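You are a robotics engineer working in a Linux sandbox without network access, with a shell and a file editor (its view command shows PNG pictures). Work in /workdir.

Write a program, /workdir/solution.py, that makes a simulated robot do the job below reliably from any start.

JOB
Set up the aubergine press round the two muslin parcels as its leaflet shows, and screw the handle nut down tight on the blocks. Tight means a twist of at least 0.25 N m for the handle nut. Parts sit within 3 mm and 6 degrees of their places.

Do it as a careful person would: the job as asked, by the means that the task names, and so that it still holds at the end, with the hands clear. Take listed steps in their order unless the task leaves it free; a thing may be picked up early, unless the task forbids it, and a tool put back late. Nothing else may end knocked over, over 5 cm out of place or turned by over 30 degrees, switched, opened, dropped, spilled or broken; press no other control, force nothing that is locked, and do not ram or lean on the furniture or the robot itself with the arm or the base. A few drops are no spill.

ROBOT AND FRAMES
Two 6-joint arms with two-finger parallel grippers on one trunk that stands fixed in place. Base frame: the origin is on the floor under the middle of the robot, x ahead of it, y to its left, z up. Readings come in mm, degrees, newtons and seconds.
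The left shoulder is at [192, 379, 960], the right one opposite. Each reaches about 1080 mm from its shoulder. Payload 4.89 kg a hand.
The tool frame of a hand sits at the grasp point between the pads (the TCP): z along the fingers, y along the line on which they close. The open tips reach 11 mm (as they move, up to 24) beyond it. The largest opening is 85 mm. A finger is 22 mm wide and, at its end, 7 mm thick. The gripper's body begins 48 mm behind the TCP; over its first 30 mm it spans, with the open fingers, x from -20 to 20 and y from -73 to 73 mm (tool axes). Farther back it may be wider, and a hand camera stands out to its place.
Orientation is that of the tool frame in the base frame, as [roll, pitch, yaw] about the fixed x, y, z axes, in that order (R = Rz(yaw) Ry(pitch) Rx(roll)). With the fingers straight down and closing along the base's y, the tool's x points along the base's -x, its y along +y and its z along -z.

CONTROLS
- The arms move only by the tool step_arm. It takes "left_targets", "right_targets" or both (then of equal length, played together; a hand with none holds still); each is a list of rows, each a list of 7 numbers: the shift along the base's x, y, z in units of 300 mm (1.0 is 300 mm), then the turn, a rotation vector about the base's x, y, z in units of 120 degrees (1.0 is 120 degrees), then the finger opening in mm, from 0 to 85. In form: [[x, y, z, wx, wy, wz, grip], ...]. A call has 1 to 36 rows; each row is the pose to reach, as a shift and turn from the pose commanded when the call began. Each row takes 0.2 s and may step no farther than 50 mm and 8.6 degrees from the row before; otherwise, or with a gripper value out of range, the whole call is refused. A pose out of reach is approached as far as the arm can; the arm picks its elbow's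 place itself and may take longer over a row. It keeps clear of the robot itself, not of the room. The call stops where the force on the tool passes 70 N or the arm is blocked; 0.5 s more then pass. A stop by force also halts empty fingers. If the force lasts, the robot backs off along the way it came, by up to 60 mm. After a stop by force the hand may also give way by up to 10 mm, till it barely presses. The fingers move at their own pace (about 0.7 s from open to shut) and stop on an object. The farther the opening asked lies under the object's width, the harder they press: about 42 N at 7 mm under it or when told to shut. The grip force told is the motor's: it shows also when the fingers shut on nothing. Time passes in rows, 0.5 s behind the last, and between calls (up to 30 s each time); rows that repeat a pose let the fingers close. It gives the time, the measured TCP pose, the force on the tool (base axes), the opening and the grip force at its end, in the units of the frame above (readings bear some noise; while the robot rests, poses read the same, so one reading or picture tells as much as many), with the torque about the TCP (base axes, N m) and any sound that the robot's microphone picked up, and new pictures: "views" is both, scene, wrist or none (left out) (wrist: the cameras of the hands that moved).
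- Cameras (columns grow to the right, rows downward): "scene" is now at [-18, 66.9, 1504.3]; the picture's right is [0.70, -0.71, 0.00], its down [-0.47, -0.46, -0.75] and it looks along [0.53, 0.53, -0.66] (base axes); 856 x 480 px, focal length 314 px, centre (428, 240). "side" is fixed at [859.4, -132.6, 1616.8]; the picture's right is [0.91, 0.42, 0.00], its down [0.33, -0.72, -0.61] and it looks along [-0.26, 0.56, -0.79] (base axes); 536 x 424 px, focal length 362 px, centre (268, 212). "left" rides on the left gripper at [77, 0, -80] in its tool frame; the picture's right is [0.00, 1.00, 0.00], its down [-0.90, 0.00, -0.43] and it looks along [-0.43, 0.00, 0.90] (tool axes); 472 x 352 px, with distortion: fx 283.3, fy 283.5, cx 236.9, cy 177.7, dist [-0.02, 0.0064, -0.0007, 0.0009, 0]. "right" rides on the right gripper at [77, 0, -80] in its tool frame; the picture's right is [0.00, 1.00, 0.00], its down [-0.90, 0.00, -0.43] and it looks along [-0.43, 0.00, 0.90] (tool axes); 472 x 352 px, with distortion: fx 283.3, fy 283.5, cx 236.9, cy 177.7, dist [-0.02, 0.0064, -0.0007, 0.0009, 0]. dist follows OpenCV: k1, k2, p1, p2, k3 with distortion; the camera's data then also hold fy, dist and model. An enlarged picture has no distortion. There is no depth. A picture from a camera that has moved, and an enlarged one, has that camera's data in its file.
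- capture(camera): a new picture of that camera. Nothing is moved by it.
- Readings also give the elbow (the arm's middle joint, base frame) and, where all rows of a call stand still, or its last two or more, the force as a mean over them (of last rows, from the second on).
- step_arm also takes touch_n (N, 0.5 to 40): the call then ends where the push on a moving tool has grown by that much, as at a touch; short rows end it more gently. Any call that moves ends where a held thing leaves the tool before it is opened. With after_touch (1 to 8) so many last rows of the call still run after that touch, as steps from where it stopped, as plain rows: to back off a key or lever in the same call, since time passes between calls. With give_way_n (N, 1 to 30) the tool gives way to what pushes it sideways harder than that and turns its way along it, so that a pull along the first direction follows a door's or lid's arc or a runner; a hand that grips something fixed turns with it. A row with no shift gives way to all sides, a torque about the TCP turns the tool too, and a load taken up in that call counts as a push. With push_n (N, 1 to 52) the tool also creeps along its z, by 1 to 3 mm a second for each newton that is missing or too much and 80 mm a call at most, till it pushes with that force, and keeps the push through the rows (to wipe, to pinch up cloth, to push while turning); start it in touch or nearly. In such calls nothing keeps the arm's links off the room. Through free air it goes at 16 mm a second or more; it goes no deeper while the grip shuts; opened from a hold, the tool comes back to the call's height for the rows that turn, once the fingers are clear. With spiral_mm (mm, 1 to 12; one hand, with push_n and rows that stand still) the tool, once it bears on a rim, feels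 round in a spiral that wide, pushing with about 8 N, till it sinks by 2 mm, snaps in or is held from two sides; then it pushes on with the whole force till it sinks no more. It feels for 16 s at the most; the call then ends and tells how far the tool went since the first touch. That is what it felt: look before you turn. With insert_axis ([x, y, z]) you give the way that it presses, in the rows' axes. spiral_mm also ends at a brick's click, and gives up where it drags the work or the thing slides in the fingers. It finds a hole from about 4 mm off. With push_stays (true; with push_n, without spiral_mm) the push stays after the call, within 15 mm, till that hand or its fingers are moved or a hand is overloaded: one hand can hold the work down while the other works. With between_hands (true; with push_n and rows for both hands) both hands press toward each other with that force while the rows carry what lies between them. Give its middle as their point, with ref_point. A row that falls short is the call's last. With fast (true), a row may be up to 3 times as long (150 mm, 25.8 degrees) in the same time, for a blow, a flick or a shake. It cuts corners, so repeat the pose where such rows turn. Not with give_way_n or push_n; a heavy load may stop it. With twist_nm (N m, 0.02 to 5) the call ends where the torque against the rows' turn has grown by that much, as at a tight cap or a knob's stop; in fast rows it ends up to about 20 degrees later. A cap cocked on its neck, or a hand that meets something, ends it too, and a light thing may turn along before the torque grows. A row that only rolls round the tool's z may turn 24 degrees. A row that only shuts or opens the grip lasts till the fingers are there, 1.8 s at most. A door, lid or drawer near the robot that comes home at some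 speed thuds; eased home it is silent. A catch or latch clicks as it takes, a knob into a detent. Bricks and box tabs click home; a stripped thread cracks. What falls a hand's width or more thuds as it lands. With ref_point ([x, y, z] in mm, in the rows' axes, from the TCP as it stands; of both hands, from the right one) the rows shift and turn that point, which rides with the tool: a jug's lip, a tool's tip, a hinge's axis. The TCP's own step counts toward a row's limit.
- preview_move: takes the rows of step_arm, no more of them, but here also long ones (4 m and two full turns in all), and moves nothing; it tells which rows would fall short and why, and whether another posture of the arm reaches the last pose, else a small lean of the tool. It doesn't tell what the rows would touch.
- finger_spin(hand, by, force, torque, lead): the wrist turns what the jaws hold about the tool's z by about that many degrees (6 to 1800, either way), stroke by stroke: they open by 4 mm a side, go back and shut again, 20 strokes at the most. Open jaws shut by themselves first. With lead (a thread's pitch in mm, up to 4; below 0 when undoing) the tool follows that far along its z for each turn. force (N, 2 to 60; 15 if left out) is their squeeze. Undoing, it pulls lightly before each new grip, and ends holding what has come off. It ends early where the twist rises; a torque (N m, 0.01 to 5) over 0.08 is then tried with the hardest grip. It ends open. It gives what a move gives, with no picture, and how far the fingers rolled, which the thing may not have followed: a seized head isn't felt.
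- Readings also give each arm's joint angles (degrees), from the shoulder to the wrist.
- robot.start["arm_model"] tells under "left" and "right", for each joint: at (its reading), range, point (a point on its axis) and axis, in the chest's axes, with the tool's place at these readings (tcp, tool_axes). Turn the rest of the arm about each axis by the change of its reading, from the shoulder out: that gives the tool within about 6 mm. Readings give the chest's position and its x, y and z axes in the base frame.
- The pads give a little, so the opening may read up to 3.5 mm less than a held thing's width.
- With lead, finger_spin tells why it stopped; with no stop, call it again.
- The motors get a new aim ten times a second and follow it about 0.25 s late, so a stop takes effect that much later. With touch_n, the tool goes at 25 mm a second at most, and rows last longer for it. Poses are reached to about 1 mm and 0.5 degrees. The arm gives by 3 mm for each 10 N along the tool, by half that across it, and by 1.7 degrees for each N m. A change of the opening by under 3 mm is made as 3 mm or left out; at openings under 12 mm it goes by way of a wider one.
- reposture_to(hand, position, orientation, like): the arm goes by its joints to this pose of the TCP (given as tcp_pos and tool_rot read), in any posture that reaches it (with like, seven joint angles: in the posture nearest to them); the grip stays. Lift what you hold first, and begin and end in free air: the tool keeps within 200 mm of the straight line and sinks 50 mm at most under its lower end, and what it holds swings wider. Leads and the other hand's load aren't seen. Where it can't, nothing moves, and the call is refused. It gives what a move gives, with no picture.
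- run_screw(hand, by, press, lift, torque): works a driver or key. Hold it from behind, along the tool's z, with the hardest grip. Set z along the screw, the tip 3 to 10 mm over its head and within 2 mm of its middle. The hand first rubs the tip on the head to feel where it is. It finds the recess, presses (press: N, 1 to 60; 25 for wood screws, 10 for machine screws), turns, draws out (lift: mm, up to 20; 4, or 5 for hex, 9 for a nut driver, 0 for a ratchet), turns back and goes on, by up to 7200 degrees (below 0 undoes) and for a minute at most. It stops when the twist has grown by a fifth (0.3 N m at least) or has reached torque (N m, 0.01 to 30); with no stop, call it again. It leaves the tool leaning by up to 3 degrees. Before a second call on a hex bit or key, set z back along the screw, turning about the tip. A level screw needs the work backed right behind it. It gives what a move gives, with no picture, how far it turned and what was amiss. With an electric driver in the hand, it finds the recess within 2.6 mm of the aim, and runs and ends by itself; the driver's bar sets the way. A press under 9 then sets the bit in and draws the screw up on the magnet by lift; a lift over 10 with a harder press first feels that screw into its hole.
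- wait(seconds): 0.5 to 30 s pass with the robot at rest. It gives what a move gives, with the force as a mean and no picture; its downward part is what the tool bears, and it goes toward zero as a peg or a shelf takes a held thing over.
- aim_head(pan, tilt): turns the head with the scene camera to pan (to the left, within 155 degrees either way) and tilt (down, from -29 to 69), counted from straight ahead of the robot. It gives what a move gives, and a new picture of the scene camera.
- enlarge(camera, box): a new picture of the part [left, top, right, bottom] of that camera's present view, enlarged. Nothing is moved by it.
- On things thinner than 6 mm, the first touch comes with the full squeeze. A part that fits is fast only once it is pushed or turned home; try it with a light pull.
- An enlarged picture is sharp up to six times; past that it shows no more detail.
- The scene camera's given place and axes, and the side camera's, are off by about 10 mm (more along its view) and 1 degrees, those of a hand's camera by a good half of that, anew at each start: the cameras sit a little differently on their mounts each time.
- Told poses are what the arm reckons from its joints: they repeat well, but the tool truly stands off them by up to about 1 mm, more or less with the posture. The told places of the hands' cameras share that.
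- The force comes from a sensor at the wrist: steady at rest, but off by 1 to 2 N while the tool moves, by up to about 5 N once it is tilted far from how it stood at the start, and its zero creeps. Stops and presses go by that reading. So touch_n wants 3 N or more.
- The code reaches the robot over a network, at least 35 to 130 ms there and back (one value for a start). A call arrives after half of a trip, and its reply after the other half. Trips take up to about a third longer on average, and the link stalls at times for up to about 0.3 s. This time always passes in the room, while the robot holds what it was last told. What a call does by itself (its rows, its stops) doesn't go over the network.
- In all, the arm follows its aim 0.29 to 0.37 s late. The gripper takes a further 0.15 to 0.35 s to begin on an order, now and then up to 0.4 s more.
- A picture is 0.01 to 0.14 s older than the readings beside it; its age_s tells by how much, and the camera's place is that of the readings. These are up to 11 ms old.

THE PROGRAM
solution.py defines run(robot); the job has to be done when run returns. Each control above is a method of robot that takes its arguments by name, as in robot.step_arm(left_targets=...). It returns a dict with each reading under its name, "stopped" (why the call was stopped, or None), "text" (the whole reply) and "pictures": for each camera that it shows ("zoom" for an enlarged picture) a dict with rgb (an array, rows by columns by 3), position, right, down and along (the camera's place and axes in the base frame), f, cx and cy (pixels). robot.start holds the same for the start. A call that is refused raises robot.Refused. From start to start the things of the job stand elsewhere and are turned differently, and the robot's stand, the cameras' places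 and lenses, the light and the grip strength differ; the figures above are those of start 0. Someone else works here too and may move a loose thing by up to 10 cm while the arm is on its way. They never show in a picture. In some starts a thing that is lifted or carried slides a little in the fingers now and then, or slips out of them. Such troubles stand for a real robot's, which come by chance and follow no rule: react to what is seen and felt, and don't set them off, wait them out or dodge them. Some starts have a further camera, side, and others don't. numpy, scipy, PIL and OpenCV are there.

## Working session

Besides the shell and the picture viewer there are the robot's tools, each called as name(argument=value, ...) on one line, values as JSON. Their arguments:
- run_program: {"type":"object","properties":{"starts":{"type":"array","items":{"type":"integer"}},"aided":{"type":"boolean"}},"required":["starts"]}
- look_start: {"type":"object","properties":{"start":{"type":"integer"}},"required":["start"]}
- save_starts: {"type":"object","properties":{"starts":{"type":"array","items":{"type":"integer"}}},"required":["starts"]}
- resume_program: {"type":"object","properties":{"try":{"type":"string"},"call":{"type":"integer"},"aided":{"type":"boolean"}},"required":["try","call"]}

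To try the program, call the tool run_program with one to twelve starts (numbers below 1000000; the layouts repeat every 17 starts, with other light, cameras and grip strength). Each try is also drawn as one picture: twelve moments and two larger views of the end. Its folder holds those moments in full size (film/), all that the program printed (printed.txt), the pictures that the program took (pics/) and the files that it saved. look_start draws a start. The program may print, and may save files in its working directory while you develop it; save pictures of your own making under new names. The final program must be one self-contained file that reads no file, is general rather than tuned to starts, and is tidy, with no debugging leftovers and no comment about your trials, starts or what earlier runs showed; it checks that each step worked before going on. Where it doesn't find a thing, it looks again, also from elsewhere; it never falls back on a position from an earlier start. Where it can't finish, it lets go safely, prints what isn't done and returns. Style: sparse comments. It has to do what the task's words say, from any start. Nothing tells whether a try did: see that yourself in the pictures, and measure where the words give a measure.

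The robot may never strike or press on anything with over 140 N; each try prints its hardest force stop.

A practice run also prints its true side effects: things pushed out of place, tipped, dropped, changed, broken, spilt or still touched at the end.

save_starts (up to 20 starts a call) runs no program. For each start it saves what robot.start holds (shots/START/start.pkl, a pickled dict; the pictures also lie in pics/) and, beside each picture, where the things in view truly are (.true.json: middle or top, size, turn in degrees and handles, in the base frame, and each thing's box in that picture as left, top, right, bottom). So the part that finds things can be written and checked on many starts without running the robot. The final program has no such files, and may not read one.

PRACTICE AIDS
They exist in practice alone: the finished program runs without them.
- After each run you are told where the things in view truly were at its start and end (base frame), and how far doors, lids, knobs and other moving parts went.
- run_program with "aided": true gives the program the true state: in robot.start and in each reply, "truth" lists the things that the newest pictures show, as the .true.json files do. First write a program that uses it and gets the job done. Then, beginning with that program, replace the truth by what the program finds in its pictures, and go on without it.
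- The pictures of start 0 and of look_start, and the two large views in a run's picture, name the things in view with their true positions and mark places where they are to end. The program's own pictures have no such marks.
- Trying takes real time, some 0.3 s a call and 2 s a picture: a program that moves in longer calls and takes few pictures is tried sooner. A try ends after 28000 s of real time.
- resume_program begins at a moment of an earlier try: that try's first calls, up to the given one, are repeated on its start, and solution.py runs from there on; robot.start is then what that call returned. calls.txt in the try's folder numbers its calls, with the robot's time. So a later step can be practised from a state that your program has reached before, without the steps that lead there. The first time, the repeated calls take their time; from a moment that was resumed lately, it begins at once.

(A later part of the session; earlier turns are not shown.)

run_program(starts=[15,4,5,7], aided=true)

```text
start 15: the program ran to its end; ended at 995 s after 426 calls; force stops 0; side effects: none; picture: runs/017_start15/film.png
truly, at the start (base frame, mm): red press pan middle [859.0, -28.0, 813.0], turned -179.0 degrees; basket stave middle [841.0, 323.0, 795.0], turned -88.0 degrees; basket stave middle [885.0, 263.0, 795.0], turned -88.0 degrees; basket stave middle [944.0, 192.0, 795.0], turned -76.0 degrees; basket stave middle [877.0, 157.0, 795.0], turned 114.0 degrees; basket stave middle [879.0, 208.0, 795.0], turned -83.0 degrees; basket stave middle [987.0, 271.0, 790.0], turned -90.0 degrees; basket stave middle [915.0, 205.0, 795.0], turned -88.0 degrees; basket stave middle [766.0, 127.0, 795.0], turned -64.0 degrees; steel hoop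 middle [728.0, 254.0, 754.0], turned 106.0 degrees; muslin parcel middle [882.0, -242.0, 771.0], turned -89.0 degrees; half board middle [813.0, -242.0, 758.0], turned -89.0 degrees; pressing block middle [711.0, -209.0, 757.0], turned -89.0 degrees; muslin parcel middle [883.0, -358.0, 771.0], turned -89.0 degrees; half board middle [814.0, -358.0, 758.0], turned -89.0 degrees; pressing block middle [712.0, -261.0, 757.0], turned -89.0 degrees
truly, at the end (base frame, mm): red press pan middle [769.0, -12.0, 813.0], turned -173.0 degrees; basket stave middle [815.0, -56.0, 802.0], turned 52.0 degrees; basket stave middle [734.0, -66.0, 802.0], turned -38.0 degrees; basket stave middle [647.0, -149.0, 754.0], turned -179.0 degrees; basket stave middle [727.0, -27.0, 807.0], turned 97.0 degrees; basket stave middle [827.0, -14.0, 802.0], turned -83.0 degrees; basket stave middle [805.0, 24.0, 802.0], turned 142.0 degrees; basket stave middle [711.0, -27.0, 805.0], turned -88.0 degrees; basket stave middle [776.0, -75.0, 802.0], turned 6.0 degrees; steel hoop middle [728.0, 254.0, 754.0], turned 106.0 degrees; muslin parcel middle [771.0, 5.0, 792.0], turned 13.0 degrees; half board middle [813.0, -242.0, 758.0], turned -89.0 degrees; pressing block middle [711.0, -209.0, 757.0], turned -89.0 degrees; muslin parcel middle [782.0, -49.0, 792.0], turned -164.0 degrees; half board middle [814.0, -358.0, 758.0], turned -89.0 degrees; pressing block middle [712.0, -261.0, 757.0], turned -89.0 degrees
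stave 3.1/4 3.9/5 84.3/163 12.1/13 3.2/5 2.4/4 6.3/23 1.1/1; hoop 292.5/0; parcel 4.1/6 9.4/9; half b 211.9/84 322.1/84; block 213.1/84 259.7/84
NOT DONE the stave doesn't go into its place 7 t=995 ['the stave slipped out', 'the stave sits wrong', "the stave isn't where it was", "the pan isn't where it was", "the stave doesn't go into its place", 'row 4 steps farther than a row can; nothing ', "the stave doesn't go into its place", "the stave doesn't go into its place", "the stave doesn't go into its place"]

start 4: the program ran to its end; ended at 1278 s after 557 calls; force stops 0; side effects: none; picture: runs/017_start4/film.png
truly, at the start (base frame, mm): red press pan middle [828.0, 48.0, 813.0], turned -83.0 degrees; basket stave middle [890.0, 306.0, 795.0], turned 104.0 degrees; basket stave middle [890.0, 348.0, 795.0], turned -165.0 degrees; basket stave middle [850.0, 270.0, 795.0], turned -90.0 degrees; basket stave middle [799.0, 200.0, 795.0], turned -4.0 degrees; basket stave middle [901.0, 403.0, 795.0], turned 92.0 degrees; basket stave middle [948.0, 393.0, 795.0], turned 101.0 degrees; basket stave middle [682.0, 188.0, 795.0], turned 7.0 degrees; basket stave middle [890.0, 232.0, 795.0], turned 163.0 degrees; steel hoop middle [737.0, 300.0, 754.0], turned -90.0 degrees; muslin parcel middle [912.0, -168.0, 771.0], turned 83.0 degrees; half board middle [842.0, -191.0, 758.0], turned -91.0 degrees; pressing block middle [742.0, -155.0, 757.0], turned -91.0 degrees; muslin parcel middle [930.0, -305.0, 771.0], turned -79.0 degrees; half board middle [839.0, -307.0, 758.0], turned -91.0 degrees; pressing block middle [750.0, -198.0, 757.0], turned 104.0 degrees
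truly, at the end (base frame, mm): red press pan middle [828.0, 48.0, 813.0], turned -83.0 degrees; basket stave middle [890.0, 306.0, 795.0], turned 104.0 degrees; basket stave middle [890.0, 348.0, 795.0], turned -165.0 degrees; basket stave middle [850.0, 270.0, 795.0], turned -90.0 degrees; basket stave middle [799.0, 200.0, 795.0], turned -4.0 degrees; basket stave middle [901.0, 403.0, 795.0], turned 92.0 degrees; basket stave middle [948.0, 393.0, 795.0], turned 101.0 degrees; basket stave middle [682.0, 188.0, 795.0], turned 7.0 degrees; basket stave middle [890.0, 232.0, 795.0], turned 163.0 degrees; steel hoop middle [737.0, 300.0, 754.0], turned -90.0 degrees; muslin parcel middle [812.0, 45.0, 792.0], turned 97.0 degrees; half board middle [842.0, -191.0, 758.0], turned -91.0 degrees; pressing block middle [742.0, -155.0, 757.0], turned -91.0 degrees; muslin parcel middle [864.0, 51.0, 792.0], turned -80.0 degrees; half board middle [839.0, -307.0, 758.0], turned -91.0 degrees; pressing block middle [750.0, -198.0, 757.0], turned 104.0 degrees
stave 211.9/83 252.5/8 168.5/83 102.1/11 308.5/85 311.3/41 153.8/45 141.8/21; hoop 285.2/0; parcel 1.5/0 2.4/3; half b 249.7/172 361.3/172; block 230.4/8 263.6/7
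NOT DONE no parcel can be brought to its place 1 t=1278 ['no parcel can be brought to its place', 'no parcel can be brought to its place', 'no parcel can be brought to its place', 'no parcel can be brought to its place', 'no parcel can be brought to its place', 'no parcel can be brought to its place', 'no parcel can be brought to its place', 'no parcel can be brought to its place', 'no parcel can be brought to its place']

start 5: the program ran to its end; ended at 812 s after 428 calls; force stops 0; side effects: none; picture: runs/017_start5/film.png
truly, at the start (base frame, mm): red press pan middle [818.0, 27.0, 813.0], turned -82.0 degrees; basket stave middle [876.0, 322.0, 795.0], turned -41.0 degrees; basket stave middle [883.0, 204.0, 795.0], turned 75.0 degrees; basket stave middle [846.0, 261.0, 795.0], turned -91.0 degrees; basket stave middle [845.0, 201.0, 795.0], turned -91.0 degrees; basket stave middle [789.0, 364.0, 795.0], turned 7.0 degrees; basket stave middle [808.0, 403.0, 795.0], turned -12.0 degrees; basket stave middle [875.0, 268.0, 795.0], turned 77.0 degrees; basket stave middle [915.0, 200.0, 795.0], turned -91.0 degrees; steel hoop middle [727.0, 249.0, 754.0], turned -63.0 degrees; muslin parcel middle [894.0, -186.0, 771.0], turned -92.0 degrees; half board middle [811.0, -177.0, 758.0], turned 91.0 degrees; pressing block middle [725.0, -146.0, 757.0], turned -92.0 degrees; muslin parcel middle [890.0, -302.0, 771.0], turned -92.0 degrees; half board middle [821.0, -299.0, 758.0], turned -92.0 degrees; pressing block middle [723.0, -198.0, 757.0], turned -92.0 degrees
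truly, at the end (base frame, mm): red press pan middle [818.0, 27.0, 813.0], turned -83.0 degrees; basket stave middle [870.0, -4.0, 802.0], turned 53.0 degrees; basket stave middle [820.0, 81.0, 802.0], turned 7.0 degrees; basket stave middle [774.0, 21.0, 802.0], turned -82.0 degrees; basket stave middle [860.0, 71.0, 802.0], turned -38.0 degrees; basket stave middle [834.0, -26.0, 802.0], turned 7.0 degrees; basket stave middle [880.0, 35.0, 802.0], turned -83.0 degrees; basket stave middle [794.0, -14.0, 802.0], turned 143.0 degrees; basket stave middle [784.0, 61.0, 802.0], turned 52.0 degrees; steel hoop middle [828.0, 28.0, 845.0], turned -146.0 degrees; muslin parcel middle [853.0, 31.0, 792.0], turned -80.0 degrees; half board middle [801.0, 25.0, 831.0], turned 97.0 degrees; pressing block middle [825.0, 45.0, 852.0], turned -83.0 degrees; muslin parcel middle [802.0, 25.0, 792.0], turned 97.0 degrees; half board middle [853.0, 32.0, 831.0], turned -83.0 degrees; pressing block middle [830.0, 12.0, 852.0], turned -82.0 degrees
stave 1.7/1 1.0/0 1.6/1 0.6/0 1.1/0 0.7/0 1.3/1 0.7/0; hoop 1.9/0; parcel 1.2/3 1.2/0; half b 1.1/0 0.9/0; block 1.0/0 2.1/1
tight 16 t=812 ["the half board isn't where it was"]

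start 7: the program ran to its end; ended at 840 s after 424 calls; force stops 0; side effects: none; picture: runs/017_start7/film.png
truly, at the start (base frame, mm): red press pan middle [829.0, -71.0, 813.0], turned -102.0 degrees; basket stave middle [885.0, 270.0, 795.0], turned 174.0 degrees; basket stave middle [883.0, 239.0, 795.0], turned -176.0 degrees; basket stave middle [887.0, 122.0, 795.0], turned 116.0 degrees; basket stave middle [724.0, 81.0, 795.0], turned -172.0 degrees; basket stave middle [951.0, 102.0, 795.0], turned -93.0 degrees; basket stave middle [1029.0, 231.0, 746.0], turned 58.0 degrees; basket stave middle [848.0, 76.0, 795.0], turned 176.0 degrees; basket stave middle [880.0, 177.0, 795.0], turned -113.0 degrees; steel hoop middle [762.0, 229.0, 754.0], turned -111.0 degrees; muslin parcel middle [885.0, -273.0, 771.0], turned -82.0 degrees; half board middle [826.0, -284.0, 758.0], turned -92.0 degrees; pressing block middle [733.0, -224.0, 757.0], turned -91.0 degrees; muslin parcel middle [892.0, -402.0, 771.0], turned -92.0 degrees; half board middle [823.0, -400.0, 758.0], turned -92.0 degrees; pressing block middle [744.0, -337.0, 757.0], turned 58.0 degrees
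truly, at the end (base frame, mm): red press pan middle [829.0, -71.0, 813.0], turned -102.0 degrees; basket stave middle [785.0, -61.0, 802.0], turned 78.0 degrees; basket stave middle [808.0, -28.0, 802.0], turned -147.0 degrees; basket stave middle [883.0, -44.0, 802.0], turned 122.0 degrees; basket stave middle [826.0, -125.0, 802.0], turned 168.0 degrees; basket stave middle [849.0, -20.0, 802.0], turned 167.0 degrees; basket stave middle [792.0, -102.0, 802.0], turned -58.0 degrees; basket stave middle [867.0, -119.0, 802.0], turned -148.0 degrees; basket stave middle [891.0, -85.0, 802.0], turned -102.0 degrees; steel hoop middle [838.0, -74.0, 845.0], turned 27.0 degrees; muslin parcel middle [813.0, -68.0, 792.0], turned 77.0 degrees; half board middle [863.0, -78.0, 831.0], turned -103.0 degrees; pressing block middle [842.0, -55.0, 852.0], turned -103.0 degrees; muslin parcel middle [864.0, -78.0, 792.0], turned -99.0 degrees; half board middle [812.0, -67.0, 831.0], turned 77.0 degrees; pressing block middle [832.0, -88.0, 852.0], turned 77.0 degrees
stave 1.0/0 0.9/0 0.9/1 1.0/0 0.7/1 0.6/180 0.9/1 1.2/0; hoop 1.7/0; parcel 1.1/1 1.6/3; half b 0.7/1 0.9/1; block 1.3/1 2.6/1
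tight 16 t=840 ["the pan isn't where it was", "the fingers don't get down to the nut's hub"]
```

```bash
cd /workdir; wc -l src/*; cat src/a_shapes.py src/b_vision.py
```

```text
  272 src/a_shapes.py
  149 src/b_vision.py
  191 src/c_search.py
  209 src/d_arm.py
  155 src/e_grasps.py
  585 src/f_job.py
 1561 total
"""Sets up the aubergine press in the leaflet's order and tightens its handle nut.

Lengths are in mm, angles in degrees, poses are 4x4 matrices in the base frame.
"""
from collections import Counter, namedtuple
from functools import lru_cache
from itertools import islice, product

import cv2
import numpy as np
from numpy.linalg import inv, norm
from scipy.ndimage import gaussian_filter, maximum_filter
from scipy.optimize import least_squares, linear_sum_assignment
from scipy.spatial import ConvexHull
from scipy.spatial.transform import Rotation

TABLE, TRAY = 740.0, 745.0
HANDS = ("left", "right")
UP = np.array([0.0, 0.0, 1.0])


class Trouble(Exception):
    """A step went wrong; it may be tried again."""


class Lost(Trouble):
    def __init__(self, body):
        super().__init__(f"the {body.shape.name} isn't where it was")
        self.body = body


# ---------------------------------------------------------------- poses

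def shift(x=0.0, y=0.0, z=0.0):
    pose = np.eye(4)
    pose[:3, 3] = x, y, z
    return pose


def turn(x=0.0, y=0.0, z=0.0):
    pose = np.eye(4)
    pose[:3, :3] = Rotation.from_rotvec([x, y, z], degrees=True).as_matrix()
    return pose


def at(x, y, z, yaw=0.0):
    return shift(x, y, z) @ turn(z=yaw)


def twist(six):
    return shift(*six[:3]) @ turn(*six[3:])


def untwist(pose):
    return np.r_[pose[:3, 3], Rotation.from_matrix(pose[:3, :3]).as_rotvec(degrees=True)]


def apply(pose, points):
    return np.asarray(points, float) @ pose[:3, :3].T + pose[:3, 3]


def raised(pose, height):
    return shift(z=height) @ pose


def wrap(angle, period=360.0):
    return (angle + period / 2) % period - period / 2


def heading(vector):
    return np.degrees(np.arctan2(vector[1], vector[0]))


def lean(pose):
    return np.degrees(np.arccos(min(1.0, abs(pose[2, 2]))))


DOWN = turn(y=180)


# ---------------------------------------------------------------- shapes

def line(a, b, faces=(UP, UP), smooth=False, step=3.0):
    """Edge samples; a row holds point, tangent, both face normals and a flag for rounded edges."""
    a, b = np.array(a, float), np.array(b, float)
    count = int(np.clip(round(norm(b - a) / step), 1, 24))
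    points = a + np.outer((np.arange(count) + 0.5) / count, b - a)
    return np.c_[points, np.tile(np.r_[(b - a) / norm(b - a), faces[0], faces[1], smooth], (count, 1))]


def arc(radius, count=24, start=0.0, end=360.0):
    angles = np.radians(np.linspace(start, end, count, endpoint=end - start < 360))
    return radius * np.c_[np.cos(angles), np.sin(angles)]


def rectangle(x0, x1, y0, y1):
    return np.array([(x0, y0), (x1, y0), (x1, y1), (x0, y1)], float)


def outline(corners, z):
    return np.vstack([line((*a, z), (*b, z)) for a, b in zip(corners, np.roll(corners, -1, 0))])


def circle(radius, z):
    count = int(np.clip(2 * radius, 16, 96))
    return outline(arc(radius / np.cos(np.pi / count), count), z)


def prism(corners, z0, z1):
    return np.array([(x, y, z) for x, y in corners for z in (z0, z1)])


def box(x0, x1, y0, y1, z0, z1):
    return prism(rectangle(x0, x1, y0, y1), z0, z1)


def segment(radius, flat, trim=0.0):
    """A disc's part beyond y = flat, with its two tips cut off by trim."""
    start = np.degrees(np.arcsin(flat / radius)) + trim
    corners = arc(radius, 17, start, 180 - start)
    return np.vstack([corners, [(x, flat) for x in corners[[-1, 0], 0]]]) if trim else corners


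def moved_edges(pose, edges):
    vectors = edges[:, 3:12].reshape(-1, 3, 3) @ pose[:3, :3].T
    return np.c_[apply(pose, edges[:, :3]), vectors.reshape(-1, 9), edges[:, 12]]


def convex(points):
    """Face planes and edge samples of the points' convex hull."""
    hull = ConvexHull(points)
    edges = []
    for i, neighbours in enumerate(hull.neighbors):
        for k, j in enumerate(neighbours):
            faces = hull.equations[[i, j], :3]
            if j > i and faces[0] @ faces[1] < 0.9999:
                a, b = points[np.delete(hull.simplices[i], k)]
                edges.append(line(a, b, faces, faces[0] @ faces[1] > 0.68))
    return np.unique(hull.equations.round(4) + 0.0, axis=0), np.vstack(edges)


class Shape:
    """A union of convex pieces, with the edges that a camera can find on it.

    It looks the same after a turn by period; tint is its colour's difference from the table's.
    """

    def __init__(self, name, pieces, edges=None, marks=(), period=360, tint=None):
        planes, own = zip(*map(convex, pieces))
        self.name, self.period, self.tint = name, period, tint
        self.planes = np.vstack(planes)
        self.first = np.cumsum([0] + [len(p) for p in planes[:-1]])
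        self.corners = np.vstack(pieces)
        self.points = np.vstack([self.corners] + [e[:, :3] for e in own] + [p.mean(0) for p in pieces])
        self.edges = np.vstack([*(own if edges is None else edges), *marks])
        self.middle = (self.corners.min(0) + self.corners.max(0)) / 2
        self.radius = norm(self.corners - self.middle, axis=1).max()

    def distance(self, points):
        heights = points @ self.planes[:, :3].T + self.planes[:, 3]
        return np.maximum.reduceat(heights, self.first, axis=1).min(1)

    def hides(self, points, eye):
        near = points @ self.planes[:, :3].T + self.planes[:, 3] + 0.25
        rate = self.planes[:, :3] @ eye + self.planes[:, 3] + 0.25 - near + 1e-9
        cross = -near / rate
        enter = np.maximum.reduceat(np.where(rate < 0, cross, 0), self.first, axis=1)
        leave = np.minimum.reduceat(np.where(rate > 0, cross, 1), self.first, axis=1)
        return (np.maximum(enter, 0) < np.minimum(leave, 1)).any(1)


class Body:
    def __init__(self, shape, pose):
        self.shape, self.pose = shape, pose

    @property
    def middle(self):
        return apply(self.pose, self.shape.middle)

    @property
    def heights(self):
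        z = apply(self.pose, self.shape.corners)[:, 2]
        return z.min(), z.max()

    def distance(self, points):
        return self.shape.distance(apply(inv(self.pose), points))

    def gap(self, other, limit=30.0):
        """A lower bound of the distance between two bodies, at most limit."""
        gap = limit
        if norm(self.middle - other.middle) < self.shape.radius + other.shape.radius + limit:
            for a, b in ((self, other), (other, self)):
                points = apply(inv(a.pose) @ b.pose, b.shape.points)
                low, high = a.shape.corners.min(0) - limit, a.shape.corners.max(0) + limit
                points = points[((points > low) & (points < high)).all(1)]
                if len(points):
                    gap = min(gap, a.shape.distance(points).min())
        return gap


# Heights over the pan's foot, and the radii of the slots and of the blocks' seats.
SLOT_FLOOR, PLATFORM, SPINDLE_TOP = 11.5, 25.5, 146.0
SLOT_RADIUS, SEAT_OFFSET = 54.25, 17.6


def pan_shape():
    spindle = prism(arc(5.9), PLATFORM, SPINDLE_TOP - 1)
    slot = np.vstack([outline(rectangle(47.6, 60.9, -16.7, 16.7), PLATFORM),
                      line((64.3, -16.7, PLATFORM), (64.3, 16.7, PLATFORM)),
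                      line((64.3, 16.7, PLATFORM), (57.3, 33.7, PLATFORM))])
    rod = convex(spindle)[1]
    edges = [moved_edges(turn(z=a), slot) for a in range(0, 360, 45)]
    edges += [circle(86.3, 26.8), rod[(rod[:, 12] > 0) & (rod[:, 2] > 40)]]
    edges += [line((-45, y, PLATFORM + 7), (45, y, PLATFORM + 7)) for y in (-2.9, 2.9)]
    return Shape("pan", [prism(arc(86.5), 0, PLATFORM), box(-45, 45, -3, 3, PLATFORM, PLATFORM + 7),
                         spindle, box(-11, 11, -103, -86, 16, PLATFORM)], edges, period=45, tint=(78, -14))


def hoop_shape():
    pieces = [prism(np.vstack([arc(52, 2, a, a + 22.5), arc(67, 3, a, a + 22.5)]), 0, 19)
              for a in np.arange(0, 360, 22.5)]
    return Shape("hoop", pieces, [circle(66.1, 19), circle(51.4, 19)], period=5, tint=(10, -9))


def nut_shape():
    ball = np.vstack([prism(arc(7.5 * np.cos(a), 12), -7.5 * np.sin(a), 7.5 * np.sin(a)) for a in (0.3, 0.8, 1.3)])
    bar = apply(shift(z=26) @ turn(y=90), prism(arc(5, 16), -43, 43))
    flange = np.vstack([prism(arc(28, 32), 0, 3), prism(arc(14, 32), 0, 8)])
    hub = prism(arc(14, 32), 0, 36.5)
    return Shape("handle nut", [hub, flange, bar, ball + (48, 0, 26), ball + (-48, 0, 26)],
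                 marks=[circle(6.1, 36.5)], period=180, tint=(78, -14))


def parcel_shape():
    layers = ((4.4, 0), (1.3, 1.3), (0, 4.4), (0, 49.4), (0.75, 51.1), (2.5, 51.9))
    points = [(x, y, z) for inset, z in layers for x, y in segment(43.2 - inset, 7.6 + inset, 9.7)]
    return Shape("parcel", [np.array(points)], tint=(18, -21))


PAN, HOOP, NUT, PARCEL = pan_shape(), hoop_shape(), nut_shape(), parcel_shape()
STAVE = Shape("stave", [box(-16, 16, -6, 6, 0, 100)], period=180, tint=(31, -42))
BLOCK = Shape("block", [box(-10, 10, -36, 36, 0, 24)], period=180, tint=(50, -39))
BOARD = Shape("half board", [prism(segment(45.6, 7.6), 0, 9.5), box(-32, 32, 18.6, 30.6, 9.5, 22)]
              + [box(a, b, 18.6, 30.6, 22, 26) for a, b in ((-32, -29), (-6.2, 6.2), (29, 32))], tint=(29, -44))
LEAFLET = Shape("leaflet", [np.array([(x, y, z) for x in (-225, 225) for y, z in ((-12, 0), (142, 268), (200, 0))], float)])
# What bounds the table, in a frame over its middle line, FRONT behind its front edge.
HALF_WIDTH, FRONT = 665, 190
ROOM = Shape("room", [box(HALF_WIDTH, 900, -1500, 800, -700, 1500), box(-900, -HALF_WIDTH, -1500, 800, -700, 400),
                      box(-900, 900, 480, 800, -700, 1500), box(-700, 700, 300, 500, 0, 160)])


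def tip_reach(opening):
    """How far the fingertips stand beyond the TCP."""
    return 11 + 0.925 * (np.sqrt(57.15 ** 2 - (opening / 2 - 4.9) ** 2) - 43.05)


@lru_cache(maxsize=None)
def gripper(opening):
    half, tip = opening / 2, tip_reach(opening)
    knee = 68 + 0.06 * opening
    links = [(11, rectangle(half, half + 6.7, tip - 37.5, tip)),
             (8, rectangle(half + 6.5, half + 12.5, tip - 40, tip - 6)),
             (13.5, np.array([(1.5, -38), (13, -38), (30, -46), (33, -52), (24, -58), (1.5, -48)]) + (half, tip)),
             (15, [(half + 33, tip - 50), (half + 20, tip - 56), (38, -95), (knee, -68 - opening / 4), (knee, -100)]),
             (19.5, [(half + 2, tip - 41), (half + 14, tip - 41), (half + 14, tip - 49), (7, -77), (19, -77)])]
    pieces = [np.array([(x, side * y, z) for x in (-width, width) for y, z in corners], float)
              for side in (-1, 1) for width, corners in links]
    pieces += [box(-20, 20, -40, 40, -98, -48), prism(arc(44, 8), -200, -95),
               box(-60, -36, -20, 20, -122, -78), box(60, 104, -18, 18, -113, -70)]
    shape = Shape("gripper", pieces)
    shape.fingers = Shape("fingers", pieces[:11])
    return shape


# ---------------------------------------------------------------- pictures

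CAMERA = shift(77, 0, -80) @ turn(y=-25.5) @ turn(z=90)
HAND_PICTURE, HAND_FOCAL = np.array([472, 352]), 283.0


def camera_pose(picture):
    axes = np.array([picture["right"], picture["down"], picture["along"]]).T
    pose = shift(*picture["position"])
    pose[:3, :3] = Rotation.from_matrix(axes).as_matrix()
    return pose


def sample(image, pixels):
    flat = pixels.reshape(-1, pixels.shape[-2], 2).astype(np.float32)
    values = cv2.remap(image, flat, None, cv2.INTER_LINEAR, borderMode=cv2.BORDER_REPLICATE)
    return values.reshape(pixels.shape[:-1] + image.shape[2:])


class View:
    """A picture with its camera; mount is how far that sits off its told place, cast the table's colour in it."""

    def __init__(self, picture, mount=np.eye(4), opening=None, cast=(-12, 10)):
        rgb, self.cast = picture["rgb"], cast
        self.f, self.centre = picture["f"], np.array([picture["cx"], picture["cy"]]) - 0.5
        if "dist" in picture:
            ideal = np.array([[self.f, 0, self.centre[0]], [0, self.f, self.centre[1]], [0, 0, 1]])
            lens = ideal.copy()
            lens[1, 1] = picture["fy"]
            rgb = cv2.undistort(rgb, lens, np.array(picture["dist"], float), None, ideal)
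        self.rgb = cv2.GaussianBlur(rgb.astype(np.float32), (0, 0), 0.7)
        self.tone = 100 * np.sqrt(self.rgb / 255)
        self.size = np.array(rgb.shape[1::-1])
        self.told = camera_pose(picture)
        self.pose = self.told @ mount
        self.tool = self.told @ inv(CAMERA)
        self.screens = [] if opening is None else [Body(gripper(round(opening)).fingers, self.tool)]

    def project(self, points):
        local = apply(inv(self.pose), points)
        depth = np.maximum(local[..., 2], 1.0)
        return local[..., :2] / depth[..., None] * self.f + self.centre, depth

    def frames(self, points):
        pixels, _ = self.project(points)
        return ((pixels > 4) & (pixels < self.size - 5)).all(-1)

    def chroma(self, points):
        rgb = sample(self.rgb, self.project(points)[0]) + 1
        return 100 * np.log(rgb[..., ::2] / rgb[..., 1:2])

    def matches(self, points, tint):
        """From 0 to 1: how well the colours at the points agree with a tint."""
        spread = 8 + 0.004 * (tint[0] - 25) ** 2, 8
        return np.exp(-(((self.chroma(points) - self.cast - tint) / spread) ** 2).sum(-1) / 4) * self.frames(points)

    def shows(self, points, bodies=()):
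        seen = self.frames(points)
        eye = self.pose[:3, 3]
        for body in [*bodies, *self.screens]:
            rays = points - eye
            off = norm(np.cross(rays, body.middle - eye), axis=1) / norm(rays, axis=1)
            close = seen & (off < body.shape.radius)
            if close.any():
                local = inv(body.pose)
                seen[close] = ~body.shape.hides(apply(local, points[close]), apply(local, eye))
        return seen


def facing(edges, eye):
    """Which edge samples make a line for this eye, and the directions across them."""
    sight = eye - edges[:, :3]
    a, b = (edges[:, 6:9] * sight).sum(1) > 0, (edges[:, 9:12] * sight).sum(1) > 0
    across = np.cross(sight, edges[:, 3:6])
    return np.where(edges[:, 12] > 0, a != b, a | b) & (norm(across, axis=1) > 0.2 * norm(sight, axis=1)), across


def find_edges(view, body, others, window):
    """Looks across each visible edge of the body for the picture's edge.

    Gives the offsets in mm, their derivatives by the body's twist, and the contrasts.
    """
    edges = moved_edges(body.pose, body.shape.edges)
    keep, across = facing(edges, view.pose[:3, 3])
    keep[keep] = view.shows(edges[keep, :3], [body, *others])
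    if not keep.any():
        return np.zeros(0), np.zeros((0, 6)), np.zeros(0)
    points, across = edges[keep, :3], across[keep] / norm(across[keep], axis=1)[:, None]
    pixels, depth = view.project(points)
    along = view.project(points + edges[keep, 3:6])[0] - pixels
    along /= norm(along, axis=1)[:, None]
    normal = along[:, ::-1] * (-1, 1)
    scale = ((view.project(points + across)[0] - pixels) * normal).sum(1)
    reach = max(1.5, window * view.f / np.median(depth))
    steps = np.arange(-np.ceil(reach) - 1, np.ceil(reach) + 1.1, 0.5)
    comb = pixels[:, None] + steps[None, :, None] * normal[:, None]
    profile = sum(sample(view.tone, comb + k * along[:, None]) for k in (-2, 0, 2)) / 3
    slope = norm(profile[:, 2:] - profile[:, :-2], axis=2)
    left, middle, right = slope[:, :-2], slope[:, 1:-1], slope[:, 2:]
    merit = ((middle > left) & (middle >= right)) * np.sqrt(middle) * np.exp(-(steps[2:-2] / reach) ** 2)
    best = np.arange(len(points)), merit.argmax(1)
    fine = (left - right)[best] / np.minimum((left - 2 * middle + right)[best], -1e-6)
    offsets = (steps[2:-2][best[1]] + 0.25 * np.clip(fine, -1, 1)) / scale
    local = across @ body.pose[:3, :3]
    jacobian = np.c_[local, np.radians(np.cross(body.shape.edges[keep, :3], local))]
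    return offsets, jacobian, middle[best] * (merit[best] > 0)


def normal_equations(view, body, others, window):
    offsets, jacobian, contrast = find_edges(view, body, others, window)
    weights = np.clip(contrast / 4, 0, 1) ** 2 / (1 + (2.5 * offsets / window) ** 2) ** 2
    return jacobian.T * weights @ jacobian, jacobian.T * weights @ offsets


def on_level(body, spread=3.0, yaw=5.0, height=0.02, tilt=0.002):
    """How far a body may be off when it rests on a level surface, as a matrix of twists."""
    return np.kron(np.eye(2), body.pose[:3, :3].T) @ np.diag([spread, spread, height, tilt, tilt, yaw])


def in_fingers(body, tool, slide=3.0, swing=3.0):
    """How far a body may be off between a tool's pads, as a matrix of twists."""
    local = inv(body.pose) @ tool
    x, y, z = local[:3, :3].T
    pivot = local[:3, 3] + 15 * z
    slides = [np.r_[axis * size, 0, 0, 0] for axis, size in ((x, slide), (y, 1.0), (z, slide))]
    turns = [np.r_[np.radians(np.cross(pivot, axis)), axis] * size for axis, size in ((x, 0.2), (y, swing), (z, 0.5))]
    return np.array(slides + turns).T


def fit(body, views, freedom, others=(), windows=(3, 2, 1.5, 1, 1)):
    """Moves the body, within its freedom, until its edges lie on those in the views."""
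    start, x = body.pose, np.zeros(freedom.shape[1])
    for window in np.repeat(windows, 2):
        matrix, vector = map(sum, zip(*(normal_equations(v, body, others, window) for v in views)))
        x += np.linalg.solve(freedom.T @ matrix @ freedom + np.eye(len(x)), freedom.T @ vector - x)
        body.pose = start @ twist(freedom @ x)


def support(body, views, others=()):
    """The share of the body's visible edges that the views bear out."""
    hits = total = 0
    for view in views:
        offsets, _, contrast = find_edges(view, body, others, 2.5)
        slack = max(0.7, 0.7 * norm(body.middle - view.pose[:3, 3]) / view.f)
        hits += (np.clip(contrast / 3, 0, 1) * (abs(offsets) < slack)).sum()
        total += len(offsets)
    return hits / max(total, 30)
```

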